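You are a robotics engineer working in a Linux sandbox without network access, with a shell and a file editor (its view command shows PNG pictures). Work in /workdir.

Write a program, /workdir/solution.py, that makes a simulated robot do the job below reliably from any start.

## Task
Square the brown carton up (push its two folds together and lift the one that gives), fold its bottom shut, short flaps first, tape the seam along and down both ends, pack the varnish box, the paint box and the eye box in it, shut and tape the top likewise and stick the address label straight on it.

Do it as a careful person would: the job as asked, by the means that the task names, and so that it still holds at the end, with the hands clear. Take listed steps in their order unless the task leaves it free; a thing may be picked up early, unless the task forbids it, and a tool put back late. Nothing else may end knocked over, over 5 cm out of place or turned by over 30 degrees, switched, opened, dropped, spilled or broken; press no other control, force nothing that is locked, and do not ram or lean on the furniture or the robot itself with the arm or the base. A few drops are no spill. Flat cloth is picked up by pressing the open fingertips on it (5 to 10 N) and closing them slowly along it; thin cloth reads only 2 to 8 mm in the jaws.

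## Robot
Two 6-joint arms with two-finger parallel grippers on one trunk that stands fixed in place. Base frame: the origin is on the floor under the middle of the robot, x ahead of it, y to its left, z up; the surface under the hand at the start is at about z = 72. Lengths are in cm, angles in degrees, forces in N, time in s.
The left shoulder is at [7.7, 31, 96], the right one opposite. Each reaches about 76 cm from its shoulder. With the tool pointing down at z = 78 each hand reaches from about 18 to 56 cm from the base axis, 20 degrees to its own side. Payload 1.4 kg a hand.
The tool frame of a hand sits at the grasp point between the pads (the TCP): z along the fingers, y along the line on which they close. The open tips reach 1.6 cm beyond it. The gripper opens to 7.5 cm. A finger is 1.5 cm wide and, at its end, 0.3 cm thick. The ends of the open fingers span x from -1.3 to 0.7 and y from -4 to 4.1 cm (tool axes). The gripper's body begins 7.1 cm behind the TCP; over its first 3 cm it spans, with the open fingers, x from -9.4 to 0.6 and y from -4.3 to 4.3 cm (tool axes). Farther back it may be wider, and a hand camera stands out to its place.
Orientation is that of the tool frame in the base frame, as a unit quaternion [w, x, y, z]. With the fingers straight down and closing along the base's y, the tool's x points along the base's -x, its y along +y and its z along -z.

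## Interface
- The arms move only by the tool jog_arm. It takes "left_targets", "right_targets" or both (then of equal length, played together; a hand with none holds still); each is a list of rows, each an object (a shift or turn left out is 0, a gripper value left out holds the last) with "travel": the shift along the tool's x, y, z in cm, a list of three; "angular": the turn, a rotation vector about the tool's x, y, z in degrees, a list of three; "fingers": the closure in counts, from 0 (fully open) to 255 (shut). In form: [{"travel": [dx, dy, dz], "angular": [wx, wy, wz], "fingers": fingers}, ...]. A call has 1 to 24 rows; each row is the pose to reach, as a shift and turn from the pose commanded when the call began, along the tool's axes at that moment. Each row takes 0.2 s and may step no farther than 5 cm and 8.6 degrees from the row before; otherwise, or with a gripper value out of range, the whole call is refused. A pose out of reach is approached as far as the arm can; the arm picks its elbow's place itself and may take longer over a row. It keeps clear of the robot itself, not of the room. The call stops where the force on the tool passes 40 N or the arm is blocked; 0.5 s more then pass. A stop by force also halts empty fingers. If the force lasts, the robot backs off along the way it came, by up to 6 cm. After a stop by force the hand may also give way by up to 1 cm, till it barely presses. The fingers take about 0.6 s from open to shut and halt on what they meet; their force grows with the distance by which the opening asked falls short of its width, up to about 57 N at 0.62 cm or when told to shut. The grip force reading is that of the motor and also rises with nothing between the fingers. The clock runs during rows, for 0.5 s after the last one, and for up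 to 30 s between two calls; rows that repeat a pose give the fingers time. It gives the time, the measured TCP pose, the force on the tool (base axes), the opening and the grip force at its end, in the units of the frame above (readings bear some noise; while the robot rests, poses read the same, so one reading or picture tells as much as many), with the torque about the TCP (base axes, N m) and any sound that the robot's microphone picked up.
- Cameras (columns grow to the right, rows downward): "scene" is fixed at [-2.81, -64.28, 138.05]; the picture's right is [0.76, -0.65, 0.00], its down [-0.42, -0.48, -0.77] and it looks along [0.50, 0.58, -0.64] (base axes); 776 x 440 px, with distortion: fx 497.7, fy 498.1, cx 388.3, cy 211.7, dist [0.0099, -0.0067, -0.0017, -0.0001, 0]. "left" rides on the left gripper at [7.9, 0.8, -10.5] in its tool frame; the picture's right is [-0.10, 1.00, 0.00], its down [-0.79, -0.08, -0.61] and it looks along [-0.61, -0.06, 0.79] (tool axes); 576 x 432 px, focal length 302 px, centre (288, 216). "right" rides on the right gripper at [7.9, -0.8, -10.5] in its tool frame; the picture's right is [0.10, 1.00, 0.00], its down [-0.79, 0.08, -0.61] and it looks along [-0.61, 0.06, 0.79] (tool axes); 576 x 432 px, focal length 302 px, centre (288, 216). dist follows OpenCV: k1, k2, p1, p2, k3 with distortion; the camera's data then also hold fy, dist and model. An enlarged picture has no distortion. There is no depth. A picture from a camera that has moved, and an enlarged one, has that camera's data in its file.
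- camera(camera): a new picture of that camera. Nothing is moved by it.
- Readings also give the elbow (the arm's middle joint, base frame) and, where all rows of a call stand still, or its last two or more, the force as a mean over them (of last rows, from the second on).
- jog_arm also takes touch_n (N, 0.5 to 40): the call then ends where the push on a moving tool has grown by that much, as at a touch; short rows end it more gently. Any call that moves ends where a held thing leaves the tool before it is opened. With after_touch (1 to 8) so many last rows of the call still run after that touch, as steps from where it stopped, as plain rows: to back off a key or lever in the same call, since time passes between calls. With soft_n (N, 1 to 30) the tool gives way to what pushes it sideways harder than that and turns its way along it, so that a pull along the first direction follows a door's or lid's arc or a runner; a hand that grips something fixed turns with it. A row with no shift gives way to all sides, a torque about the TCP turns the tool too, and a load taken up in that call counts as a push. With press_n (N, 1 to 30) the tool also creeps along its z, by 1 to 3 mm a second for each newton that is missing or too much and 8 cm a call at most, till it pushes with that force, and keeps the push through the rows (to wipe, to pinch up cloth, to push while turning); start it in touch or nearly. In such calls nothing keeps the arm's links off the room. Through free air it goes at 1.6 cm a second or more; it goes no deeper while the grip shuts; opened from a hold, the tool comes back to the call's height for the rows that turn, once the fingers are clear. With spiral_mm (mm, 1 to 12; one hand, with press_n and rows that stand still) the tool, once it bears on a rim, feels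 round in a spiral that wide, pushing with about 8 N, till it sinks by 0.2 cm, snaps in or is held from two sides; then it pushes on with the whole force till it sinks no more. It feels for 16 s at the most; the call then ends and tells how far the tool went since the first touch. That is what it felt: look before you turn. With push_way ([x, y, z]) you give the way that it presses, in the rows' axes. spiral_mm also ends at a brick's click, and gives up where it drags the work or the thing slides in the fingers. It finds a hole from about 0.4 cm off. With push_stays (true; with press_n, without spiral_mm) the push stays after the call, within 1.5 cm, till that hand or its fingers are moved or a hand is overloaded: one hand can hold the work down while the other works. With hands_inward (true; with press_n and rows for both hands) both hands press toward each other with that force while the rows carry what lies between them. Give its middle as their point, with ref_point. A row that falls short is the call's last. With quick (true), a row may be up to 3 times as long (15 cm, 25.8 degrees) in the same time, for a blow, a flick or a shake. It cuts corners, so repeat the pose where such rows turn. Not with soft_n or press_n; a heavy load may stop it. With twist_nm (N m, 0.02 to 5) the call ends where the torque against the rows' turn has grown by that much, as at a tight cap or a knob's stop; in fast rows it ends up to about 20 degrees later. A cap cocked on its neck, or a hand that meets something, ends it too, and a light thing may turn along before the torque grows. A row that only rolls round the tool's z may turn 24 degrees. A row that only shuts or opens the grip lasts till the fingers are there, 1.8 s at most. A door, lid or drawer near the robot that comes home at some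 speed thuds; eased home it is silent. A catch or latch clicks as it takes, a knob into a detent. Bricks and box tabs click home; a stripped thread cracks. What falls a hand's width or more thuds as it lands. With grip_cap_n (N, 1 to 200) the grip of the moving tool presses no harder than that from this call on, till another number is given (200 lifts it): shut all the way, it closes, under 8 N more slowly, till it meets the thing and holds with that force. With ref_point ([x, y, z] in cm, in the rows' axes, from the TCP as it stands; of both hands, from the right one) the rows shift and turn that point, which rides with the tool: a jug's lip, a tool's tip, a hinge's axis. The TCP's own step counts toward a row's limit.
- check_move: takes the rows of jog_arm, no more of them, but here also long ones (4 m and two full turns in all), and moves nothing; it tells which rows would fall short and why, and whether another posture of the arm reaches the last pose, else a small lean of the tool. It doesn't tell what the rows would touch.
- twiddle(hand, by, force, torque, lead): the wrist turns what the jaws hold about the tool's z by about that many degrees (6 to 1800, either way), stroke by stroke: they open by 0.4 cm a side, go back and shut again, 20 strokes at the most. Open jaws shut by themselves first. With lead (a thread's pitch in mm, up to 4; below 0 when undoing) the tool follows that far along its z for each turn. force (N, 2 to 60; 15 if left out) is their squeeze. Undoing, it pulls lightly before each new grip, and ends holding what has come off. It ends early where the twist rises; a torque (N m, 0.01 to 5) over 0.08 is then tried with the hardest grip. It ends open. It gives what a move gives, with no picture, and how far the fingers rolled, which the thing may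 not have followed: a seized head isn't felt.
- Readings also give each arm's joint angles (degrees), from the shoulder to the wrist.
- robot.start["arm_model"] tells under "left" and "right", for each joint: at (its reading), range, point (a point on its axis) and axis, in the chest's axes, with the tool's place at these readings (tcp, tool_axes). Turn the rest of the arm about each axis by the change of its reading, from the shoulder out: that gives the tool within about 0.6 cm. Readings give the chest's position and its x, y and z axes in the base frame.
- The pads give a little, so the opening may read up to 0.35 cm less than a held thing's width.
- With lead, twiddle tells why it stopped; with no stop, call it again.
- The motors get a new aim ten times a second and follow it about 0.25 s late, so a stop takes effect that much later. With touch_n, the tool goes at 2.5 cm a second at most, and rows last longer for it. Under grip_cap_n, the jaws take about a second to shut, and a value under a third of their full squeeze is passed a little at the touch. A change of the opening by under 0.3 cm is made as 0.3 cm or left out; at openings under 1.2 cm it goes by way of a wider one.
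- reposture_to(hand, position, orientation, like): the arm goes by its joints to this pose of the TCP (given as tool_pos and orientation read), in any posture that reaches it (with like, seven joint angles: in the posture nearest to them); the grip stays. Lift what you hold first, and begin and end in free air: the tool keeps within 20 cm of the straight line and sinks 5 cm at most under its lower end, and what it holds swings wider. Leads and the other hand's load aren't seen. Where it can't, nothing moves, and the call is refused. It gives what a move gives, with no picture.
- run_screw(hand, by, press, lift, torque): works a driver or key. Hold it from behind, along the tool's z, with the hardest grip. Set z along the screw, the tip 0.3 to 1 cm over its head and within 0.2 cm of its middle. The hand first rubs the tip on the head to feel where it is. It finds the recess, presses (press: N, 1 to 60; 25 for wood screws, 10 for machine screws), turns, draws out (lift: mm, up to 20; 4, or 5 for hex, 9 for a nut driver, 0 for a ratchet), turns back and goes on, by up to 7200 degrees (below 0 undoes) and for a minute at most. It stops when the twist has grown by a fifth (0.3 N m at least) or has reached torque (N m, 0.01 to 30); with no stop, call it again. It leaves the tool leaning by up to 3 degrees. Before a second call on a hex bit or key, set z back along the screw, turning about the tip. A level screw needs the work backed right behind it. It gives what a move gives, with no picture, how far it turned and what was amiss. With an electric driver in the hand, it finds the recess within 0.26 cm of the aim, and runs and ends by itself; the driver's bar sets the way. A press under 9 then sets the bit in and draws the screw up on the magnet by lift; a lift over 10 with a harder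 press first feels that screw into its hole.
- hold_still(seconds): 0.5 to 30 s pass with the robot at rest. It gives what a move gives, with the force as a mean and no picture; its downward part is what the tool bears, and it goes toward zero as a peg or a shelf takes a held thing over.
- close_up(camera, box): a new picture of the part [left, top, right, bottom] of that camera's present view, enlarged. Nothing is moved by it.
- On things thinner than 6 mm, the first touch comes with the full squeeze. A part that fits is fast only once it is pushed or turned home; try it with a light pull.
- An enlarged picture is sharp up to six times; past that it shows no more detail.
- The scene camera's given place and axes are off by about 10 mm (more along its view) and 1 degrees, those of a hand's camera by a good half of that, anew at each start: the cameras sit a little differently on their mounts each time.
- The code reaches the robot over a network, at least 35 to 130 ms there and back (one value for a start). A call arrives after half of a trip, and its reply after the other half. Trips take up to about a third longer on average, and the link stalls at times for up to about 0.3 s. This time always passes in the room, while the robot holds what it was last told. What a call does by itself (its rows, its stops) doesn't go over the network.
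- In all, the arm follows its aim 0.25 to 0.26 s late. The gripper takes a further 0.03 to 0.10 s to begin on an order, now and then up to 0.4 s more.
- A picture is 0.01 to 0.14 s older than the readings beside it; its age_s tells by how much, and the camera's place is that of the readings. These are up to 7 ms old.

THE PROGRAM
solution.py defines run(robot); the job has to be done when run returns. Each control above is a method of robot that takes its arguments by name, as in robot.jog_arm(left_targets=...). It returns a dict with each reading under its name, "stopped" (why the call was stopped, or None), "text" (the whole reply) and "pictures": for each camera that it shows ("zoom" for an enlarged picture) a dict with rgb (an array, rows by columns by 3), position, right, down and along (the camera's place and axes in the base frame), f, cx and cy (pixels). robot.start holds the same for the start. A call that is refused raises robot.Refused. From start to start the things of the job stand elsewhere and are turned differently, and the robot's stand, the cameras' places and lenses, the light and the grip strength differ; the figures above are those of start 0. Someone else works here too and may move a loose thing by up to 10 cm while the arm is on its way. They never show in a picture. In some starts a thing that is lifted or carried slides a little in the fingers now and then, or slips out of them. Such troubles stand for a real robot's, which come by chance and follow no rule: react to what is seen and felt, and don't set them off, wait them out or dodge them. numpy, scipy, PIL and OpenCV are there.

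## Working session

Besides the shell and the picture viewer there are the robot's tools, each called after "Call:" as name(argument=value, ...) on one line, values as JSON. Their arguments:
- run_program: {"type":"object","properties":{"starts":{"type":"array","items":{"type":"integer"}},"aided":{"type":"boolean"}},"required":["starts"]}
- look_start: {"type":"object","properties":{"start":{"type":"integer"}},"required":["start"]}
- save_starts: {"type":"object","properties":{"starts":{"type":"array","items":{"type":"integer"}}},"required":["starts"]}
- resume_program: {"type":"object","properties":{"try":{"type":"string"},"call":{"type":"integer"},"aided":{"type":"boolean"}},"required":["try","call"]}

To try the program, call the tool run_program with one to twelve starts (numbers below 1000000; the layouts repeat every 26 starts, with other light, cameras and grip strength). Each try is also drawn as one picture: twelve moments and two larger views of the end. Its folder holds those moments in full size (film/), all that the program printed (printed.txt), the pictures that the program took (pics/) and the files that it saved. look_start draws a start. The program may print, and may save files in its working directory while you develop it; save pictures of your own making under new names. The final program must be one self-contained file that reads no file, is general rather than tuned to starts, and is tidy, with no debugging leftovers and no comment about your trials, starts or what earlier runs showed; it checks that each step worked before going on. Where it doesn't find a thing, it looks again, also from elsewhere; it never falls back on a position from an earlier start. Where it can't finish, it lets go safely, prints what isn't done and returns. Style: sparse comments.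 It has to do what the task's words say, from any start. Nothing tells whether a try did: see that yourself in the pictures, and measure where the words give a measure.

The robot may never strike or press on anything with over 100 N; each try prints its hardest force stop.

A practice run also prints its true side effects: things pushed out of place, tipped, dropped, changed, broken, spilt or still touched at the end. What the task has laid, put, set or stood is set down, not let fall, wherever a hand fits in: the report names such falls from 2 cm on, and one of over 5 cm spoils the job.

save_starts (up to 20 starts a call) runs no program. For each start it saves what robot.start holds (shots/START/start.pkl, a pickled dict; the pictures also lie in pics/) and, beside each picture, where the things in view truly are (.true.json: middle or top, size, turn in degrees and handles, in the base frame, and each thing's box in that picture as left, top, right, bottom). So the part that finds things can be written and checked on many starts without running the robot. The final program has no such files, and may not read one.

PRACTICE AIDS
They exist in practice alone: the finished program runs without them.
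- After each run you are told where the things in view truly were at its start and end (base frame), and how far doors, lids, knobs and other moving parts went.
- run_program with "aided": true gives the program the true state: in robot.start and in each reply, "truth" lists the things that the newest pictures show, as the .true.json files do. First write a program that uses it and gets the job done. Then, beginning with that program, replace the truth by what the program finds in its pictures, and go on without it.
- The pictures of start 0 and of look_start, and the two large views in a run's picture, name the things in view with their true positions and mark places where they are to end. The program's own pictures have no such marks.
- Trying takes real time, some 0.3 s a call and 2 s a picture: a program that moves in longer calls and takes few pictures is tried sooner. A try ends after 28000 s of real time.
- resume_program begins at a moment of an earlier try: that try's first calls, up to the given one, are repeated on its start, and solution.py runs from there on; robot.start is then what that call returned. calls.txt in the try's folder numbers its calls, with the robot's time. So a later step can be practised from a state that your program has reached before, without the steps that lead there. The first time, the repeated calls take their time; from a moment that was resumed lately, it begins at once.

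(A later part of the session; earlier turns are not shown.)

```bash
cd /workdir && cat src/h_fold.py
```

```text
# ---------------------------------------------------- squaring and folding

# Each hand meets its fold with the corner of one fingertip, at the height that makes the right fold give.
FOLD_GAPS = dict(left=0.2, right=1.25)
FOLD_POINTS = {h: vec(0, -SIDE[h] * (FOLD_GAPS[h] / 2 + 0.3), 1.6) for h in HANDS}
FOLD_LEANS = {h: rot(X, lean) @ rot(Y, -3) @ DOWN for h, lean in dict(left=-26, right=29).items()}
FLANK = np.array([(0.6, 0.7, -3.4), (0.6, -0.7, -3.4), (-4.6, 0.7, -3.4), (-4.6, -0.7, -3.4)]) - END
HEEL, POINT = vec(-9.4, 0, -6.9), vec(-1.25, 0, 1.6)
PALM = (HEEL + POINT) / 2


def at_fold(hand, y, z):
    return tip_at(vec(-1, y, z), FOLD_LEANS[hand], FOLD_POINTS[hand])


def flanks(H, Rs):
    """The most and the least that the closed fingers' sides lean inward from a hinge frame's z."""
    local = FLANK @ np.swapaxes(H[:3, :3].T @ Rs, 1, 2)
    slopes = angle(local[..., 0], local[..., 2])
    return slopes.max(1), slopes.min(1)


def on_flap(H, R, flank, a, lift=0.0):
    """The pose in which the fingers bear on a flap that is folded by a."""
    f = np.maximum(flank, a)
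    back = np.interp(a, (0, 90, 110), (2.0, 2.3, 2.7))
    return tip_at(apply(H, FLAP * vec(sin(a), 0, cos(a)) - back * vec(sin(f), 0, cos(f)) + (0.4 + lift) * vec(-cos(f), 0, sin(f))), R, END)


OPENING_KEYS = dict(left=np.array([at_fold('left', *p) for p in ((20, 0.4), (17, 0.4), (20, 7))] + [*shifted(TURN_KEYS['left'][:2], 6 * Y)]),
                    right=np.array([at_fold('right', *p) for p in ((-20.5, 7), (-20.5, 1), (-3, 15.5), (8, 11))] + [*shifted(TURN_KEYS['right'][:2], 6 * Y)]))


class Folder(Mover):
    def opening_place(self):
        """The nearest place where the flat carton can be opened by both hands."""
        now, fixed = self.flat.at, self.clutter(self.flat, *self.boxes)
        dx, dy, turn = grid(np.arange(-12, 7, 1.5), np.arange(-14, 21, 2), np.arange(-32, 33, 4))
        frames = shifted(now @ spin(Z, turn), vec(dx, dy, 0))
        effort = norm(vec(dx, dy, turn / 3))
        cost = effort / 5 + 4 * (effort > 0) + 4 * np.maximum(1.5 - self.flat.gaps(frames, fixed), 0) ** 2 + np.maximum(self.edge + 8 - frames[:, 0, 3], 0) ** 2
        return frames[best_path({h: frames[:, None] @ OPENING_KEYS[h] for h in HANDS}, cost, 1, fixed, margin=1.5)[0]]

    def look_at_flat(self):
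        views = self.views_of(self.flat.at[:3, 3])
        if not self.flat.track(views) and not self.flat.find(views, self.ruled_out(self.flat)):
            self.search(self.flat)

    def open_flat(self, force):
        """Push the two folds together, lift the right one and take it over until the creases have yielded. True if it gave."""
        K, arms = self.flat.at, self.arms
        across = K[:3, 1]
        at = lambda left, right: dict(left=K @ at_fold('left', *left), right=K @ at_fold('right', *right))
        here = lambda: [apply(inv(K), arms[h].tip)[1:] for h in HANDS]
        squeeze = lambda f, down: dict(left=-f * across - (3 + f / 4) * Z, right=f * across - down * Z)
        for h in HANDS:
            arms[h].point = FOLD_POINTS[h]
        self.bring(at((20, 7), (-20.5, 7)), FOLD_GAPS)
        self.line(at((20, 2), (-20.5, 3)))
        self.line(at((20, -0.5), (-20.5, 0.1)), step=1, rest=1)
        left, right = here()
        self.line(at((16.5, left[1] - 0.6), (-16.5, right[1] - 0.5)), step=1, rest=1)
        left, right = here()
        self.line(at(left, right), squeeze(12, 2), rest=1)
        self.line(at(left, right + (0, 3)), squeeze(14, 0), step=0.7, rest=1)
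        for f in range(16, force + 1, 2):
            self.line(at(left, right + (0, 3)), squeeze(f, 0), rest=1)
        left, crease = here()[0], vec(here()[1][0] + 15 * cos(17), right[1] - 0.5)
        radius = lambda a: 15 * vec(-cos(a), sin(a))
        for a, f in ((24, 14), (35, 10), (50, 8), (65, 6), (80, 5)):
            self.line(at(left, crease + radius(a)), squeeze(f, f * a / 70), step=1.5)
            if norm(here()[1] - crease - radius(a)) > 2.2:
                self.line({h: arm.at for h, arm in arms.items()})
                self.line({h: shifted(arm.aim, 4 * SIDE[h] * across + 3 * Z) for h, arm in arms.items()})
                return False
        crease = here()[1] - radius(87)
        push = lambda a: dict(right=K[:3, 1:3] @ (0.2 * radius(a + 90) - 0.7 * radius(a)) if a < 115 else -9 * Z)
        self.line({'right': at(left, crease + radius(87))['right']}, push(87))
        self.line({'left': at(left + (2.5, 6), crease)['left']})
        x, y, _ = apply(K, vec(0, left[0] - 12.3, 0))
        self.carton, self.flat.at = Carton(x, y, heading(K[:3, 0]), lying=True), None
        self.park('left')
        for a in (100, 112, 124, 137):
            self.line({'right': at(left, crease + radius(a))['right']}, push(a), step=1.2)
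        for a, out in ((115, 1.02), (98, 1.3)):
            self.line({'right': at(left, crease + out * radius(a))['right']}, step=1.5)
        self.carton = replace(self.carton, skew=-9)
        return True

    def square_up(self):
        self.fold_place = self.station(max(39.5, self.edge + 8.5), -14, 3, (15, 16), TURN_KEYS)
        for force in (20, 24, 28):
            for _ in range(5):
                self.look_at_flat()
                goal = self.opening_place()
                zone = [block(blend(self.flat.at, goal, t) @ pose(vec(0, 3 * t, 0)), (26, 37 + 7 * t, 20)) for t in (0.3, 0.65, 1)]
                zone += [block(flat(**self.fold_place), (30, 32, 20)), *swept('left', [*goal @ OPENING_KEYS['left'], *flat(**self.fold_place) @ TURN_KEYS['left']])]
                if self.clear(zone):
                    continue
                if max(apart(goal, self.flat.at)) < 0.5:
                    break
                self.slide(self.flat, goal, {h: vec((0, -4), 11 * SIDE[h], 1) for h in HANDS[::-1]})
            if self.open_flat(force):
                self.look()
                return
        raise Halt('the folds do not give')

    def stand_square(self):
        """Turn the carton bottom up, and leave it square enough for its flaps to fold."""
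        place = self.fold_place
        self.carry(Carton(**place), 0.7)
        for _ in range(4):
            carton = self.look()
            if abs(carton.skew) < 3.5 and apart(carton.at, flat(**place))[0] < 4:
                return
            self.carry(Carton(**place), 1.5 if carton.skew < 3 else 0)

    def plan_fold(self, hand, name, end, avoid=(), slope=52, at_first=()):
        """The hand's track for folding a flap, and the lean of its flank. Some blocks are in the way only at first."""
        Rs = leanings(np.arange(0, 65, 8))
        i, aside = grid(np.arange(len(Rs)), (3, 5, 7) if at_first else (0,))
        H = self.carton.hinge(name) @ pose(aside[:, None] * Y)
        flank, back = (slopes[i] for slopes in flanks(H[0], Rs))
        paths = np.stack([on_flap(H, Rs[i], flank, a, lift) for a, lift in ((0, 3), (0, 0), (end / 1.8, 0), (end / 1.3, 0), (end, 0), (end / 2, 3.5))], 1)
        cost = ((flank - slope) / 10) ** 2 + (np.maximum(-55 - back, 0) / 5) ** 2 + (aside / 5) ** 2
        if at_first:
            near = np.flatnonzero((cost < 8) & (inverse(hand, paths)[1].min(1) > 0))
            cost += OUT_OF_REACH
            cost[near] += 2 * np.maximum(1 - clearance(hand, inverse(hand, paths[near, 1:3])[0], 0, at_first).min(1), 0) ** 2 - OUT_OF_REACH
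        k = self.choose(hand, paths, cost, 0, [*self.clutter(), *avoid, *self.carton.flap_blocks(name)], self.carton.blocks(()), 1.5)
        return lambda a, lift=0.0: on_flap(H[k], Rs[i[k]], flank[k], a, lift), flank[k]

    def plan_backing(self, hand, name, avoid):
        """Poses before and at the top of a wall, where a fingertip keeps the carton from sliding."""
        H, Rs = self.carton.hinge(name), leanings(np.arange(0, 73, 8))
        paths = np.stack([tip_at(apply(H, vec(-d, 0, -1.0 if getattr(self.carton, name) < 20 else -1.8)), Rs, END) for d in (3.5, 0.4)], 1)
        cost = (np.maximum(flanks(H, Rs)[0] + 12, 0) / 5) ** 2
        return paths[self.choose(hand, paths, cost, 0, self.clutter() + avoid, self.carton.blocks(), 1.5)]

    def push_flap(self, hand, name, track, flank, end, slack=1.0):
        """Take a flap round with as much force as it needs. Gives the angle reached."""
        arm, holder, Q = self.arms[hand], self.arms[OTHER[hand]], self.carton.hinge(name)[:3, :3]
        angles = np.arange(0, 125)
        tips = apply(np.array([track(a) for a in angles]), END)
        now, force, most, bearing = norm(tips - arm.tip).argmin(), 4.5, 9, holder.force * Z
        for _ in range(20):
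            goal = min(now + 15, end)
            lean = np.clip(goal - 5, flank, 92)
            push = force * Q @ vec(cos(lean), 0, -sin(lean))
            back = bearing - Q[:, 0] * max(push @ Q[:, 0] - slack, 0)
            self.line({hand: track(goal), holder.hand: holder.aim}, {hand: push, holder.hand: back}, step=1, rest=1)
            now = norm(tips - arm.tip).argmin()
            if now > end - 6 or (force >= most and goal - now >= 6):
                break
            force = np.clip(force + 0.12 * (goal - now - 3), 3.5, most)
        return now

    def let_up(self, tracks, reached):
        for a, lift in ((0.9, 0.5), (0.7, 1), (0.45, 3.5)):
            self.line({h: track(a * reached, lift) for h, track in tracks.items()}, step=1.2)

    def fold(self, hand, name, end):
        """Fold a flap while the other hand backs the opposite wall."""
        holder = OTHER[hand]
        track, flank = self.plan_fold(hand, name, end)
        backing = self.plan_backing(holder, OTHER[name], swept(hand, [track(a) for a in (0, 45, end)]))
        start = max(getattr(self.carton, name) - 10, 0)
        self.left.point = self.right.point = END
        self.bring({hand: track(start, 3), holder: backing[0]}, dict(left=0, right=0))
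        self.line({hand: track(start), holder: backing[1]}, step=1)
        reached = self.push_flap(hand, name, track, flank, end)
        self.let_up({hand: track, holder: lambda *_: backing[1]}, reached)
        self.line({holder: backing[0]})
        self.carton = replace(self.carton, **{name: 0.53 * reached})

    def palm(self):
        """The right hand's poses away from, above and on both short flaps, which its fingertip and its heel hold down."""
        lean, way = grid(np.arange(-10, 11, 5), (-10, -5, 0))
        along = unit(POINT - HEEL)
        Rs = rot(Z, way) @ rot(Y, lean) @ rot(Z, 180) @ np.stack([-Y, -along, np.cross(Y, along)])
        paths = np.stack([self.carton.rim @ tip_at(vec(x, y, z), Rs, PALM) for x, y, z in ((1.8, -5, 11), (2.2, 0, 4.5), (3.6, 0, 0))], 1)
        return paths[self.choose('right', paths, (lean / 4) ** 2 + (way / 4) ** 2, 0, self.clutter())]

    def trap_short_flaps(self):
        """Hold the short flaps down, bring the near flap over their edges, and fold it on once the right hand has left."""
        away, above, down = self.palm()
        self.carton = replace(start := self.carton, left=95, right=95)
        track, flank = self.plan_fold('left', 'near', 90, swept('right', [away]), 60, swept('right', [above, down]))
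        self.carton, self.left.point, self.right.point = start, END, PALM
        self.bring(dict(left=track(0, 3), right=away), dict(left=0, right=0))
        self.line({'right': above}, step=1.5)
        self.line({'right': down}, {'right': -10 * Z}, step=0.7, rest=2)
        self.line({'left': track(0)}, step=1)
        reached = self.push_flap('left', 'near', track, flank, 56, 1.5)
        self.line({'left': track(reached), 'right': down}, {'left': -3 * Z, 'right': -7 * Z})
        self.line({'right': above}, step=1.2)
        self.line({'right': away})
        if reached > 34:
            reached = self.push_flap('left', 'near', track, 80, 90, 99)
        self.let_up({'left': track}, reached)
        self.carton = replace(start, left=85, right=85, near=0.53 * reached)

    def shut(self, place):
        """Fold the short flaps, then the long ones over them, so far that they stay."""
        for _ in range(12):
            c = self.look(*HINGES)
            if norm(vec(*apart(c.at, flat(**place))) / (4, 10)) > 1:
                self.carry(replace(c, **place))
            elif min(c.left, c.right) < 47:
                name = 'right' if c.right < 47 else 'left'
                self.fold(name, name, 110)
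            elif c.near < 32 or min(c.left, c.right) < 78:
                self.trap_short_flaps()
            elif c.far < 32:
                self.fold('right', 'far', 90)
            else:
                return
        raise Halt('the flaps do not stay folded')
```

```bash
cd /workdir && cat src/i_tape.py src/j_pack.py src/k_label.py
```

```text
# ------------------------------------------------------------------ taping

ROLLER = vec(14.1, -5, 2.9)
LEG = 6.0  # how far down an end wall the roller goes


def upright(y, z, slope):
    """The gun in the frame of the carton's rim: its roller's middle at (y, z), its handle rising ahead at the slope."""
    return tip_at(vec(0, y, z), axes(-X, vec(0, -cos(slope), -sin(slope))), ROLLER)


def handle_grips(tilt, way, along):
    return side_grips(tilt, way, vec(along, -1.7, 2.5))


STROKE = np.array([upright(*p) for p in ((-14.5, 1, 95), (-14.5, -LEG, 95), (-2, 1.5, 95), (3, 1.5, 77), (7, 1.5, 62), (9.2, 1.5, 60), (12.8, 1.2, 44),
                                         (12.2, -LEG, 44), (12.4, -LEG, 64), (16, 0, 64))])
USUAL_GRIP = handle_grips(25, 1, -7)


class Taper(Folder):
    def stroke_grips(self):
        tilt, along = grid(np.arange(15, 31, 2.5), np.arange(-9, -5.9))
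        return handle_grips(tilt, 1, along), ((tilt - 24) / 8) ** 2 + ((along + 6.5) / 2) ** 2

    def move_gun(self, goals, goal_cost):
        tilt, way, along = grid(np.arange(-30, 31, 10), (-1, 1), (-9, -7))
        usable = (way > 0) | (tilt < 5)
        self.shift('right', self.gun, handle_grips(tilt, way, along)[usable], ((tilt / 30) ** 2 + (along / 7) ** 2)[usable], goals, goal_cost)

    def ready_gun(self):
        """Lay the gun where it can be taken with the grip for taping, if it does not lie so."""
        strained = lambda frames: self.awkward('right', self.gun, frames, handle_grips(vec(20, 25), 1, -7))
        for _ in range(3):
            if strained(self.gun.at[None])[0] < 5:
                return
            goals = flat(*grid(np.arange(self.edge + 12, 56, 2), np.arange(-62, -45, 2), np.arange(0, 91, 6)))
            d, a = apart(goals, self.gun.at)
            self.move_gun(goals, (d / 10) ** 2 + (a / 40) ** 2 + 4 * strained(goals))

    def sense_grip(self):
        """See along the seam how the gun has turned and slid in the fingers."""
        arm, gun = self.right, self.gun
        self.go('left', self.gaze('left', apply(arm.at @ inv(arm.grip), (7, -2, 2.9)), self.obstacles() + self.other('left'), 25, 36, self.carton.yaw + 90), 7.5)
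        arm.load = []
        frames = lambda P: arm.at @ pose(vec(P[:, 0], 0, P[:, 1]), rot(Y, P[:, 2])) @ inv(arm.grip)
        found = gun.match([self.picture(c) for c in ('left', 'scene')], frames, (0, 0, 0), (0.6, 0.6, 5), 0.4)
        arm.take(gun, inv(gun.at) @ arm.at if found else arm.grip)
        arm.point, gun.at = apply(inv(arm.grip), ROLLER), None

    def hold_shut(self):
        """Press both long flaps down with the left fingers, near the left end."""
        c = self.carton
        lean, way, roll = grid(np.arange(20, 61, 5), np.arange(-10, 11, 10), (90, 270))
        Rs = rot(Z, way) @ rot(X, -lean) @ DOWN @ rot(Z, roll)
        between = FLAP * (sin(c.near) - sin(c.far)) / 2
        paths = np.stack([c.rim @ tip_at(vec(x, 6.5, z), Rs) for x, z in ((between, 9), (between, 4.5), (0, 0.4))], 1)
        above, on, down = paths[self.choose('left', paths, ((lean - 45) / 10) ** 2 + (way / 8) ** 2, 7.5, self.clutter(), c.blocks(()))]
        self.left.point = TIP
        self.go('left', above, 7.5)
        self.line({'left': on}, {'left': -3 * Z}, step=0.8)
        self.line({'left': down}, {'left': -12 * Z}, step=0.8, rest=2)
        self.line({'left': down}, {'left': -7 * Z}, gaps={'left': 3.2}, rest=3, grip_cap_n=200)
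        self.line({'left': down}, {'left': -15 * Z}, rest=1)
        self.carton = replace(c, near=90, far=90, left=90, right=90)

    def plan_steadying(self, avoid):
        """Poses above and on the far flap, beside the tape's lane."""
        Rs = leanings(np.arange(16, 73, 8), 20, 30)
        i, y = grid(np.arange(len(Rs)), (-5, -2, 1, 4))
        paths = np.stack([tip_at(apply(self.carton.rim, vec(5.6, y, z)), Rs[i], END) for z in (4, 0.3)], 1)
        heel = (FLANK @ np.swapaxes(Rs, 1, 2))[..., 2].min(1)
        cost = (3 * np.maximum(1 - heel, 0)) ** 2 + 2 * Rs[:, 2, 2] + 2
        return paths[self.choose('left', paths, cost[i] + (y / 6) ** 2, 0, self.clutter() + avoid, self.carton.blocks(), 1.5)]

    def stroke(self):
        """Roll the tape up the right end, along the seam and down the left end, and cut it there."""
        arm, rim = self.right, self.carton.rim
        Q, trim = rim[:3, :3], np.zeros(3)

        def roll(y, z, slope, along=0.0, up=0.0, free=(1, 1, 1), step=0.6, rest=0):
            if not self.line({'right': shifted(rim @ upright(y, z, slope) @ arm.grip, Q @ trim)}, {'right': Q @ vec(0, along, up)}, step, 4, rest):
                raise Halt('the tape gun was stopped')
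            trim[:] += 0.7 * vec(*free) * (vec(0, y, z) - apply(inv(rim), arm.tip))

        on_wall, on_top = (1, 0, 1), (1, 1, 0)
        above, down = self.plan_steadying(swept('right', rim @ STROKE[2:] @ arm.grip, arm.gap, arm.load))
        roll(-14.5, -LEG, 95, step=1.5)
        roll(-13.2, -LEG, 95, rest=1)
        roll(-12.2, -LEG, 95, 5.5, free=on_wall, rest=1)
        for z in (-LEG, -3.3, -0.8):
            roll(-12.2, z, 95, 5.5, 0.5, on_wall)
        roll(-12.2, 0, 95, 1, free=X)
        roll(-11.8, 1.8, 95, 0.5, free=on_wall)
        roll(-9.6, 1.8, 95, 0.5, -1, on_top)
        for y in (-9.2, -7, -4.5, -2):
            roll(y, 1.5, 95, 0.8, -8, on_top)
        self.line({'left': shifted(self.left.aim, Q @ vec(0, 2, 3))}, step=1.2)
        self.left.point = END
        self.travel('left', above, self.obstacles(), 0)
        self.line({'left': down}, {'left': -15 * Z}, step=1)
        for y, slope in ((0.5, 86), (3, 77), (5.2, 68), (7, 62), (8.3, 60), (9.2, 60)):
            roll(y, 1.5, slope, 0.8, -8, on_top)
        roll(9.2, 1.5, 60, 0, -1, on_top)
        roll(10.5, 2, 44)
        roll(12.8, 1.2, 44)
        roll(12.6, -1, 44, rest=1)
        for z in (-1, -3.5, -LEG):
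            roll(12.2, z, 44, -5.5, -0.5 * (z < -1), on_wall)
        roll(12.4, -LEG + 0.5, 64, -4, free=on_wall)
        roll(16, -LEG + 1, 64)
        roll(17, 3, 64, step=1.5)
        self.line({'left': above}, step=1.2)

    def lay_tape(self):
        self.ready_gun()
        grips, cost = self.stroke_grips()
        self.park('left')
        i = self.pick('right', self.gun, grips, cost, self.carton.rim @ STROKE @ grips[:, None])
        stand = shifted(self.right.aim, -6 * Z) @ inv(grips[i])
        self.travel('right', self.carton.rim @ STROKE[0] @ self.right.grip, self.obstacles(), pace=0.6)
        self.sense_grip()
        self.hold_shut()
        self.stroke()
        self.park('left')
        self.put('right', stand)

    def bare_spots(self):
        """The spots along the seam and down both ends that show no tape."""
        rim = self.carton.rim
        lane = np.concatenate([vec(0, -10.9, np.arange(-4, -0.9)), vec(0, np.arange(-9.5, 10), 0.2), vec(0, 10.9, np.arange(-1, -4.1, -1))])
        normals = np.where(lane[:, 2:] > 0, Z, np.sign(lane) * Y) @ rim[:3, :3].T
        points = apply(rim, lane[:, None, None] + vec(np.array([(-1.6, -1, 1, 1.6), (-4.2, -3.4, 3.4, 4.2)]), 0, 0))
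        contrast, seen = np.zeros((2, len(lane)))
        for h in HANDS:
            end = apply(rim, vec(0, 8 * SIDE[h], 0))
            self.park(OTHER[h])
            self.go(h, self.gaze(h, end, self.obstacles(), 45, 28, self.carton.yaw + 90 * SIDE[h]), 7.5)
            view = self.picture(h)
            tone, ok = view.sample(cv2.GaussianBlur(tones(view.rgb), (0, 0), 1), points)
            worth = ok.all((1, 2)) * np.maximum((unit(view.pose[:3, 3] - points[:, 0, 0]) * normals).sum(1) - 0.15, 0) ** 2
            on, beside = np.median(tone[..., 0] - tone[..., 1], 2).T
            contrast, seen = contrast + worth * (on - beside), seen + worth
        return lane[contrast <= 0.12 * seen]

    def move_to(self, place, zone=()):
        """Bring the carton to one of its places, and clear the way for that."""
        if norm(vec(*apart(self.carton.at, flat(**place))) / (3, 7)) > 1:
            self.clear([block(blend(self.carton.at, flat(**place), t), (20, 34, 20)) for t in (0, 0.5, 1)] + list(zone))
            self.carry(replace(self.carton, **place))
            self.look(*HINGES)

    def tape(self):
        rim = inv(self.carton.at) @ self.carton.rim
        keys, load = rim @ STROKE @ USUAL_GRIP, carried(GUN_RODS, USUAL_GRIP)
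        place = self.station(max(39, self.edge + 10), -17, 40, (9, 14), dict(right=keys), load)
        self.move_to(place, swept('right', flat(**place) @ keys, 2, load))
        self.lay_tape()


# ----------------------------------------------------------------- packing

# Where each box goes: across the carton, and how high it lies. The eye box lies on the paint box.
PLACES = {'varnish box': (3.6, 0.7), 'paint box': (-3.2, 0.7), 'eye box': (-3.0, 3.9)}


class Packer(Taper):
    def turn_over(self):
        for _ in range(5):
            before = self.carton
            if before.lower and not before.lying:
                return
            self.carry(Carton(**self.fold_place, lower=90, lying=not before.lying))
            self.look(rivals=[before])
        raise Halt('the carton does not turn over')

    def hand_over(self, box):
        """Lay a box where the right hand can take it, if it does not lie so."""
        strained = lambda frames: self.awkward('right', box, frames, side_grips(vec(10, 10, 15, 15), vec(-1, 1, -1, 1), vec(0, 0, box.grip_height)))
        for _ in range(3):
            if strained(box.at[None])[0] < 4:
                return
            goals, cost = self.box_places()
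            self.shift_box(box, goals, cost + apart(goals, box.at)[0] / 20 + 4 * strained(goals))

    def pack_box(self, box):
        self.hand_over(box)
        (x, z), c = PLACES[box.name], self.carton
        tilt, way, y, lean = grid(np.arange(0, 21, 5), (-1, 1), np.arange(-3.5, 3.6, 0.5), np.arange(-12, 13, 4))
        grips = side_grips(tilt, way, vec(0, 0, box.grip_height))
        held = lambda x, z, lean: pose(vec(x, y, z), rot(Y, lean) @ rot(Z, -90 * way))
        goals = held(x, z + box.high[1] * np.abs(sin(lean)), lean)
        way_in = np.stack([held(0, 20, -22), held(x / 2, 13, -12), held(x, 9, lean), shifted(goals, 2.5 * Z), goals], 1) @ grips[:, None]
        room = clearance('right', inverse('right', c.at @ way_in)[0], box.width + 1, [], c.blocks()).min(1)
        cost = 6 * np.maximum(2 - room, 0) ** 2 + (lean / 12) ** 2 + ((tilt - 12) / 10) ** 2
        i = self.pick('right', box, grips, cost, c.at @ way_in)
        print('  pack', tilt[i], way[i], y[i], lean[i], room[i].round(1))
        self.go('right', c.at @ way_in[i, 0], pace=0.7)
        self.glance()
        at = self.carton.at
        for T in way_in[i, :4]:
            self.line({'right': at @ T}, step=1.2)
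        self.release('right', at @ goals[i], 2.5)
        for T in way_in[i, 2::-1]:
            self.line({'right': at @ T}, step=1.5)
        self.picture('right')
        box.at = None

    def pack(self):
        for box in self.boxes:
            self.pack_box(box)


# --------------------------------------------------------------- labelling

LABEL = vec(11.4, 7.6, 0)
PINCH = 0.3  # how far in from the label's end the TCP lies


def level_grips(dip, roll):
    """Orientations that point along x, dipping by an angle, with one finger above the other."""
    return rot(Y, dip - 90) @ DOWN @ rot(Z, roll)


class Labeller(Packer):
    def peel_label(self):
        dip, roll = grid(np.arange(0, 41, 5), (90, 270))
        grips = pose(vec(-8.3 + PINCH, 0, 7.5), level_grips(dip, roll))
        paths = self.feeder.at @ np.stack([grips @ pose(-5 * Z), grips, shifted(grips, vec(-2, 0, 2)), shifted(grips, vec(-3, 0, 8))], 1)
        lays = self.carton.rim @ flat(3, 5.4, -90, 0) @ pose(vec(0, 0, 0.8), level_grips(15, roll))
        i = self.choose('left', np.concatenate([paths, lays[:, None]], 1), (dip / 10) ** 2, 3, [], self.obstacles(), 1.5)
        print('  dip', dip[i], roll[i])
        self.left.point = TIP
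        self.go('left', paths[i, 0], 3)
        self.watch('before')
        self.line({'left': paths[i, 1]}, step=1, rest=1)
        self.watch('round')
        self.grip('left', 0, 6, grip_cap_n=8)
        self.watch('shut')
        self.line({'left': paths[i, 2]}, step=0.7)
        self.watch('pulled')
        self.line({'left': paths[i, 3]}, step=1)
        self.watch('lifted')
        return roll[i]
```

```bash
cd /workdir && cat dev.py tools/b.py exp/j1.py exp/j4.py exp/j6.py tools/dry.py tools/ns.py tools/o.sh tools/r.sh; ls; ls tries 2>/dev/null | tail -20
```

```text
# ---- development only
import pickle, time, traceback, dataclasses
np.set_printoptions(precision=2, suppress=True, linewidth=190)
DRY = globals().get("DRY", False)
G = dict(n=0, truth={}, gauge=pose(), mem={}, clock=0)


def print(*a):
    with open('out.txt', 'a') as f:
        f.write(' '.join(str(x) for x in a) + '\n')


def patch(cls):
    def deco(f):
        old = getattr(cls, f.__name__)
        setattr(cls, f.__name__, lambda s, *a, **k: f(s, old, *a, **k))
    return deco


def state_of(g):
    arms = {h: {k: (v.name if k == 'held' and v else v) for k, v in vars(a).items()} for h, a in g.arms.items()}
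    plain = {k: v for k, v in vars(g).items() if k in ('mounts', 'greys', 'edge', 'side', 'home', 'label', 'fold_place', 'tape_place', 'pack_place')}
    return dict(G={k: G[k] for k in ('n', 'gauge', 'mem', 'clock')}, errors=dict(ERRORS), arms=arms, plain=plain, things={n: t.at for n, t in g.things.items()},
                carton=g.carton and dataclasses.asdict(g.carton))


def restore(g, st):
    g.side = 35
    G.update(st['G']); ERRORS.update(st['errors']); vars(g).update(st['plain'])
    for h, a in st['arms'].items():
        vars(g.arms[h]).update(a, held=g.things.get(a['held']))
    for n, at in st['things'].items():
        g.things[n].at = at
    g.carton = st['carton'] and Carton(**st['carton'])


def note(g, cam=None, stage=None):
    if DRY:
        return
    r = {k: v for k, v in G['last'].items() if k not in ('pictures', 'text')} if cam else {}
    pics = {c: {k: v for k, v in p.items() if k != 'rgb'} for c, p in G['last'].get('pictures', {}).items()} if cam else {}
    with open('log.pkl', 'ab') as f:
        pickle.dump(dict(state_of(g), n=G['n'], r=r, pics=pics, cam=cam, stage=stage), f)


@patch(Rig)
def call(g, old, name, **k):
    r = G['last'] = old(g, name, **k)
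    G['n'] += 1
    G['clock'] = r.get('clock', G['clock'])
    if r.get('truth'):
        G['now'] = {t['name'].replace('brown carton ', ''): t for t in r['truth']}
        G['truth'].update(G['now'])
    short = [v for k, v in r.items() if 'out of reach' in k]
    if r.get('stopped') or short:
        print('STOP', G['n'], (r['stopped'] or short[0])[:130], [f.name for f in traceback.extract_stack() if f.name not in ('<lambda>', 'call', 'follow')][-4:])
    if name in ('camera', 'close_up'):
        note(g, k['camera'])
    return r


_best = best_path


def best_path(paths, *a, **k):
    i, score = _best(paths, *a, **k)
    if score > (6 if DRY else 12):
        print('  score %.0f' % score, list(paths), [f.name for f in traceback.extract_stack() if f.name not in ('<lambda>', 'choose', 'best_path')][-2:],
              *[int(inverse(h, p[i])[1].min()) for h, p in paths.items()], *[clearance(h, inverse(h, p[i])[0], *a[1:5]).round(1) for h, p in paths.items()],
              *['z', next(iter(paths.values()))[i][0, :3, 2], 'x', next(iter(paths.values()))[i][0, :3, 0]] * DRY)
    return i, score


@patch(Rig)
def travel(g, old, hand, *a, **k):
    try:
        old(g, hand, *a, **k)
    finally:
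        if g.lack > 0.8:
            print('  lack %.1f' % g.lack, hand, [f.name for f in traceback.extract_stack() if f.name not in ('<lambda>', 'travel')][-3:])


def show(g, tag='', hands=HANDS):
    for h in hands:
        a = g.arms[h]
        print('   ', G['n'], tag, h[0], a.tip, 'err', a.tip - apply(a.aim, a.point), 'felt', a.felt().round(1), 'gap', a.gap)


def true_frames():
    T, o = G['truth'], {}
    for n, k, d in (('leaflet', 'leaflet', 90), ('label feeder', 'address label', 90), ('tape gun', 'red tape gun', 0), *[(b, b, 0) for b in BOXES]):
        if k in T:
            o[n] = flat(*T[k]['centre'][:2], T[k]['yaw'] + d) @ pose(vec(2.6 * (n == 'label feeder'), 0, 0))
    if 'inside' in T:
        o['flat carton'] = flat(*T['inside']['top'][:2], T['inside']['yaw'] + 90) @ pose(vec(4.5, -7.5, 0))
    return o


def true_carton():
    """Text on the carton's true state, in the program's frame."""
    t = G.get('now', {})
    th = next((t[k]['now'] for k in ('right wall', 'left wall') if k in t), 180 - t['back wall']['now'] if 'back wall' in t else 90)
    d, n = vec(0, -cos(th), sin(th)) * 15, vec(0, sin(th), cos(th)) * 0.175
    mid = dict(front=vec(0, 0, 0.175), left=vec(0, 10.5, 0.35) + d / 2 + n, right=vec(0, -10.5, 0.35) + d / 2 - n, back=vec(0, 0, 0.525) + d)
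    P = [(vec(-4.5, 0, 7.8), t['inside']['top'])] if 'inside' in t else []
    for w, m in mid.items():
        k = 'brown carton' if w == 'front' else w + ' wall'
        if k in t:
            P.append((m, t[k]['centre']))
        for e, s in (('bottom', -1), ('top', 1)):
            if f'{w} {e} flap' in t:
                P.append((m + X * s * (5.1 if w in ('front', 'back') else 4.7), t[f'{w} {e} flap']['pivot']))
    if len(P) < 3:
        return None, 'unseen'
    A, B = np.array([p[0] for p in P]), np.array([p[1] for p in P], float)
    R = Rotation.align_vectors(B - B.mean(0), A - A.mean(0))[0].as_matrix()
    K = G['gauge'] @ pose(B.mean(0) - R @ A.mean(0), R)
    C = apply(K, d / 2 + 0.35 * Z)
    return pose(C, K[:3, :3]), '(%.1f %.1f z%.1f) yaw %.1f skew %.1f up %.2f ' % (*C, heading(K[:3, 1]) - 90, th - 90, K[2, 0]) + ' '.join(sorted(
        '%s%s=%.0f' % (n.split()[-2][0].upper(), n[0], v['now']) for n, v in t.items() if 'flap' in n and abs(v['now']) > 2.5))


def tell(g, tag, cam='scene'):
    """A picture for the truth's sake."""
    if not DRY and G['truth']:
        g.call('camera', camera=cam)
        print('   ', G['n'], tag, true_carton()[1])


def text(c):
    return '(%.1f %.1f) yaw %.1f skew %.1f n%.0f f%.0f l%.0f r%.0f' % (c.x, c.y, c.yaw, c.skew, c.near, c.far, c.left, c.right)


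@patch(Carton)
def fitted(c, old, *a, **k):
    if DRY:
        return c, 1, 1
    t0 = time.process_time()
    new, like, area = old(c, *a, **k)
    print(G['n'], 'SEEN', text(new), 'like %.2f/%.0f' % (like, area * like), '| TRUE', true_carton()[1] if G['truth'] else '')
    return new, like, area


@patch(Thing)
def match(t, old, *a, **k):
    if DRY:
        return t.at is not None
    ok = old(t, *a, **k)
    true = true_frames().get(t.name)
    if not G['mem'].get('surveyed'):
        G['mem'].setdefault('q', []).append('%s%s%.2f' % (t.name[:2], '+-'[not ok], t.quality[1]))
        return ok
    err = '' if true is None or not ok else inv(G['gauge'] @ true) @ t.at
    print(G['n'], 'seen', t.name, ok, np.round(t.quality, 2), '' if isinstance(err, str) else 'err %.1f %.1f yaw %.1f' % (*err[:2, 3], wrap(heading(err[:3, 0]), 180)))
    return ok


@patch(World)
def survey(g, old):
    old(g)
    G['mem']['surveyed'] = True
    true = true_frames()
    names = [n for n in true if n != 'leaflet']
    if names:
        A, B = np.array([true[n][:3, 3] for n in names]), np.array([g.things[n].at[:3, 3] for n in names])
        a, b = A - A.mean(0), B - B.mean(0)
        R = rot(Z, angle(np.cross(a, b)[:, 2].sum(), (a * b).sum()))
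        G['gauge'] = pose(B.mean(0) - R @ A.mean(0), R)
    print(*G['mem'].get('q', []))
    print('edge', g.edge, g.side, *['%s(%.0f,%.0f,%.0f)' % (n[:4], *t.at[:2, 3], heading(t.at[:3, 0])) +
                            ('e%.1f' % apart(G['gauge'] @ true[n], t.at)[0] if n in true else '') for n, t in g.things.items()])


for _cls, _name in [(Mover, 'carry'), (Mover, 'pick'), (Mover, 'release'), (Mover, 'slide'), (Folder, 'open_flat'), (Folder, 'fold'), (Folder, 'trap_short_flaps'), (World, 'search')]:
    def _wrap(old=getattr(_cls, _name), name=_name):
        def f(g, *a, **k):
            print(G['n'], '>', name, *[text(x) if isinstance(x, Carton) else x.name if isinstance(x, Thing) else x[:2, 3].round(1) if np.shape(x) == (4, 4) else x
                                      for x in a if np.ndim(x) == 0 or np.shape(x) == (4, 4)])
            return old(g, *a, **k)
        return f
    setattr(_cls, _name, _wrap())


@patch(Folder)
def plan_fold(g, old, *a, **k):
    track, flank = old(g, *a, **k)
    if len(a) > 5:
        print('  flank %.0f' % flank, apply(inv(g.carton.rim), apply(track(0), END)), track(0)[:3, 2], clearance('left', inverse('left', np.array([track(0), track(50)]))[0], 0, a[5]))
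    return track, flank


def staged(cls, stages):
    def run(robot):
        g = G['g'] = cls(robot)
        G['truth'] = {t['name'].replace('brown carton ', ''): t for t in robot.start.get('truth') or []}
        first = 0
        if STATE:
            st = pickle.loads(bytes.fromhex(STATE))
            restore(g, st)
            first = [n for n, _ in stages].index(st['stage'])
        try:
            for name, step in stages[first:]:
                print('==', name, 'call', G['n'], 't', G['clock'])
                note(g, stage=name)
                step(g)
            print('== end call', G['n'], 't', G['clock'])
            note(g, stage='end')
        except Exception as e:
            print('HALT' if isinstance(e, Halt) else 'CRASH', repr(e), [(f.name, f.lineno) for f in traceback.extract_tb(e.__traceback__) if f.name not in ('<lambda>', 'f')][1:])
    return run
import sys,pickle,glob
# usage: b.py exp.py [try stage [as-stage]]
st=''
if len(sys.argv)>2:
    d=glob.glob(f'/workdir/runs/{sys.argv[2]}*')[0]
    f=open(d+'/log.pkl','rb')
    while True:
        e=pickle.load(f)
        if e['stage']==sys.argv[3] or str(e['n'])==sys.argv[3]: break
    e['stage']=sys.argv[-1]
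    st=pickle.dumps(e).hex();print(d.split('/')[-1],'call',e['n'])
src=''.join(open(f).read() for f in sorted(glob.glob('/workdir/src/*.py')))+f"\nSTATE='{st}'\n"+open('/workdir/dev.py').read()
for p in sys.argv[1].split(','): src+='\n'+open('/workdir/'+p).read()
open('/workdir/solution.py','w').write(src)
compile(src,'s','exec')
Job = Folder
run = staged(Job, [('survey', lambda g: g.survey()), ('square', lambda g: g.square_up()), ('stand', lambda g: g.stand_square()), ('shut', lambda g: g.shut(g.fold_place))])
Job = Packer
def back(g):
    g.move_to(g.fold_place)
    if not DRY:
        bare = g.bare_spots()
        print('bare', bare[:, 1:].tolist())
        if len(bare) > 10: raise Halt('no tape')
def fake(g):
    g.survey()
    g.fold_place = g.station(max(37, g.edge + 8.5), -14, 3, (15, 16), TURN_KEYS)
    g.flat.at = None
    g.clear([block(flat(**g.fold_place), (30, 32, 20))])
    g.carton = Carton(**g.fold_place, near=90, far=90, left=90, right=90)
@patch(Packer)
def pack_box(g, old, box):
    old(g, box)
    if not DRY:
        M, txt = true_carton()
        t = G['now'].get(box.name)
        print('  packed', txt, t and (apply(inv(g.carton.at) @ G['gauge'], t['centre']).round(1), t['yaw'], t['tilt']))
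run = staged(Job, [('fake', fake), ('back', back), ('turn', lambda g: g.turn_over()), ('pack', lambda g: g.pack()), ('shut2', lambda g: g.shut(g.fold_place)), ('tape2', lambda g: g.tape()), ('back2', back)])
Job = Labeller
def back(g):
    g.move_to(g.fold_place)
    if not DRY:
        bare = g.bare_spots()
        print('bare', bare[:, 1:].tolist())
def shut2(g):
    g.fold_place['x'] = 40.5
    g.shut(g.fold_place)
def fake(g):
    g.survey()
    g.fold_place = g.station(max(39.5, g.edge + 8.5), -14, 3, (15, 16), TURN_KEYS)
    g.flat.at = None
    for b in g.boxes: b.at = None
    g.carton = Carton(**g.fold_place, lower=90, near=90, far=90, left=90, right=90)
def watch(g, tag, cams=('right',)):
    if DRY: return
    for c in cams: g.picture(c)
    t = G['now'].get('address label')
    show(g, tag, ['left']); print('       ', t and {k: v for k, v in t.items() if k != 'name'})
Labeller.watch = watch
def peel(g):
    g.park('left')
    g.go('right', g.gaze('right', apply(g.feeder.at, vec(-6, 0, 9)), g.obstacles(), 35, 30, -90), 7.5)
    g.peel_label()
    g.watch('end', ('left', 'scene'))
run = staged(Job, [('fake', fake), ('label', peel)] if DRY else [('shut2', shut2), ('tape2', lambda g: g.tape()), ('back2', back), ('label', peel)])
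"""dry.py layouts [v]: kinematic dry run of solution.py (hands go exactly to their aims) to catch Halts."""
import os;os.environ['OMP_NUM_THREADS']=os.environ['OPENBLAS_NUM_THREADS']='1'
import sys,pickle,json,glob,traceback,time,types
from multiprocessing import Pool
src=open('/workdir/solution.py').read()
def one(s):
    start=pickle.load(open(f'/workdir/shots/{s}/start.pkl','rb'));start.pop('truth',None)
    os.makedirs(f'/tmp/dry{s}',exist_ok=True);os.chdir(f'/tmp/dry{s}')
    for f in glob.glob('*'): os.remove(f)
    mod=types.ModuleType('sol');sys.modules['sol']=mod;M=vars(mod);M['DRY']=True;exec(compile(src,'/workdir/solution.py','exec'),M)
    n=[0,0,0];np=M['np']
    def call(self,name,**a):
        n[0]+=1;M['G']['n']+=1;n[1]+=len(a.get('left_targets') or a.get('right_targets') or [])
        for h,arm in self.arms.items():
            arm.angles=arm.q
            for r in a.get(h+'_targets',[]):
                if 'fingers' in r: arm.gap=max(7.5*(1-r['fingers']/255),arm.held.width if arm.held else M['G'].get('width',0))
        M['G']['width']=0
        return dict(stopped=None,text='')
    M['Rig'].call=call
    def picture(self,*a,**k): n[2]+=1
    M['World'].picture=picture
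    old=M['Mover'].still_there
    og=M['Rig'].grip
    def still(self,hand,thing): M['G']['thing']=thing;n[2]+=2;return True
    def grip(self,hand,gap,*a,**k):
        if gap==0 and 'thing' in M['G']: M['G']['width']=M['G'].pop('thing').width
        return og(self,hand,gap,*a,**k)
    M['Mover'].still_there=still;M['Rig'].grip=grip
    def survey(g):
        F,g.edge,g.side=pickle.load(open('/workdir/cache/layouts.pkl','rb'))[s]
        for k,T in F.items(): g.things[k].at=T@M['pose']((0,-7.5*(k=='flat carton'),0))
        for a in g.arms.values(): a.angles=M['REST'];a.restart()
    M['World'].survey=survey
    for k,f in M.get('DRY_PATCHES',{}).items(): setattr(M['Job'],k,f)
    t=time.time()
    M['run'](types.SimpleNamespace(start=start,Refused=Exception))
    out=open('out.txt').read().splitlines()
    if len(sys.argv)<3: out=[l for l in out if l.startswith(('  score','  lack','HALT','CRASH')) or 'slide' in l]
    return f'--- {s} calls {n[0]} rows {n[1]} pics {n[2]} cpu {time.time()-t:.0f}\n'+'\n'.join(l[:220] for l in out)
L=range(26) if sys.argv[1]=='all' else [int(x)%26 for x in sys.argv[1].split(',')]
with Pool(2,maxtasksperchild=1) as p:
    for r in p.imap(one,L): print(r.strip(),flush=True)
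"""from ns import *: the final code's names, for offline use."""
import glob,json,pickle,sys,os,time,types
exec(compile(''.join(open(f).read() for f in sorted(glob.glob('/workdir/src/*.py'))),'/tmp/all.py','exec'))
open('/tmp/all.py','w').write(''.join(open(f).read() for f in sorted(glob.glob('/workdir/src/*.py'))))
np.set_printoptions(precision=2,suppress=True,linewidth=170)
ERRORS.update({h:(pose(),np.zeros(6)) for h in HANDS})
def log(t):
    f=open(glob.glob(f'/workdir/runs/{t}*')[0]+'/log.pkl','rb');L=[]
    while True:
        try: L.append(pickle.load(f))
        except EOFError: return L
def views_of(run, ns=None):
    """Pictures of a try as placed Views, with .truth, .n, .entry"""
    d=glob.glob(f'/workdir/runs/{run}*')[0];V=[]
    fs=sorted((f for f in glob.glob(d+'/pics/*.png') if '/000_' not in f),key=lambda f:int(f.split('/')[-1].split('_')[0]))
    L=[e for e in log(run) if e['pics']]
    for f,e in zip(fs[len(fs)-len(L):],L):
        if ns and e['n'] not in ns: continue
        cam,p=next(iter(e['pics'].items()))
        v=View(e['cam'],{**p,'rgb':cv2.imread(f)[:,:,::-1]},{h:types.SimpleNamespace(**e['arms'][h]) for h in HANDS})
        v.truth,v.n,v.entry,v.file=e['r'].get('truth'),e['n'],e,f
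        if 'greys' in e['plain']:
            ERRORS.update(e['errors']);v.place(e['plain']['mounts']);v.grey=e['plain']['greys'][v.camera]
        V.append(v)
    return V
def save(f,im): cv2.imwrite(f,np.ascontiguousarray(im[:,:,::-1]))
def sheet(ims,cols,w=384,f='/tmp/m.png'):
    ims=[cv2.resize(i,(w,w*i.shape[0]//i.shape[1]),interpolation=cv2.INTER_AREA) for i in ims];H=max(i.shape[0] for i in ims)
    ims=[np.pad(i,((0,H-i.shape[0]),(0,0),(0,0))) for i in ims];ims+=[ims[0]*0]*(-len(ims)%cols)
    save(f,np.concatenate([np.concatenate(ims[i:i+cols],1) for i in range(0,len(ims),cols)]))
def cal(s):
    V,mounts,E,P=pickle.load(open(f'/workdir/cache/cal{s}.pkl','rb'));ERRORS.update(E)
    return V,mounts,P,{t['name']:t for v in V for t in v.truth or []}
def outline(v,parts,im=None,col=(0,255,0),k=1):
    im=cv2.resize(v.rgb,None,fx=k,fy=k,interpolation=cv2.INTER_CUBIC) if im is None else im
    for faces,_ in parts:
        px,d=v.project(faces[0])
        if (d>1).all(): cv2.polylines(im,list((((px+.5)*k-.5)*16).round().astype(np.int32)),True,col,1,cv2.LINE_AA,4)
    return im
def crop(v,im,P,k=1,m=15):
    px=v.project(P.reshape(-1,3))[0];c=(px.min(0)+px.max(0))/2;r=max(np.ptp(px,axis=0))/2+m
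    return cv2.warpAffine(im,np.array([[1,0,-(c[0]-r)*k],[0,1,-(c[1]-r)*k]]).round(),(int(2*r*k),)*2)
def truth_frames(T):
    o={}
    c=T['brown carton inside'];o['flat carton']=flat(*c['top'][:2],c['yaw']+90)@pose(vec(4.5,0,0))
    for n,k,d in(('leaflet','leaflet',90),('label feeder','address label',90),('tape gun','red tape gun',0),*[(b,b,0) for b in('varnish box','paint box','eye box')]):
        if k in T: o[n]=flat(*T[k]['centre'][:2],T[k]['yaw']+d)@pose(vec(2.6*(n=='label feeder'),0,0))
    return o
def survey_views(run):
    """The survey's views, placed with the try's final calibration, and the first logged state after it."""
    e=next(e for e in log(run) if 'edge' in e['plain'] and e['stage']);ERRORS.update(e['errors'])
    V=[v for v in views_of(run,range(e['n']+1))][:23];ERRORS.update(e['errors'])
    for v in V: v.place(e['plain']['mounts']);v.grey=e['plain']['greys'][v.camera]
    return V,e
def true_gun(v,G0):
    from scipy.optimize import least_squares
    t=next((t for t in v.truth if t['name']=='red tape gun'),None);gauge=v.entry['G']['gauge']
    if t is None: return None
    G0=inv(gauge)@G0;d=np.array(t['handles'][0])-t['centre']
    def miss(w):
        R=Rotation.from_rotvec(w,degrees=True).as_matrix()@G0[:3,:3]
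        return [*(R@vec(-9.33,-1.72,0)-d)/0.08,(np.degrees(np.arccos(R[2,2]))-t['tilt'])/0.5,sin(heading(R[:,0])-t['yaw'])*norm(R[:2,0])*100,*(w/4)]
    return gauge@pose(t['centre'],Rotation.from_rotvec(least_squares(miss,np.zeros(3)).x,degrees=True).as_matrix()@G0[:3,:3])@pose(-2.9*Z)
#!/bin/bash
# o.sh NNN [grep -v pattern] [from-stage]: compact logs of a batch of tries
cd /workdir; for d in runs/$1*; do echo "#### ${d#runs/}"; sed -n "/^== ${3:-}/,\$p" $d/out.txt | sed 's/ like/ L/; s/skew/sk/g; s/up -*1.00 //; s/SEEN.*\( L [0-9.]*\).*| TRUE/\1/; s/ z84.6//; s/ n0 f0 l0 r0//; s/\[ */[/g; s/  */ /g' | grep -v "${2:-zzz}" | cut -c1-190; done
#!/bin/bash
# r.sh [sed-range] [cols] [scale]: show the newest try
cd /workdir; D=$(ls -d runs/* | tail -1); echo $D; cat $D/out.txt 2>/dev/null | sed "s/top //; s/\[ *-*0\.[0-9]* *-*0\.[0-9]* *-*1\. *\] roll -*0//; s/\[ */[/g; s/  */ /g" | cut -c1-200
[ -n "$1" ] && python3 tools/mont.py /tmp/m.png ${2:-3} ${3:-0.6} $(ls $D/pics/*.png | grep -v /000_ | sed -n "$1")
cache
dev.py
exp
kin.py
lib.py
old
pics
runs
shots
solution.py
src
src_old
start0
tools
```

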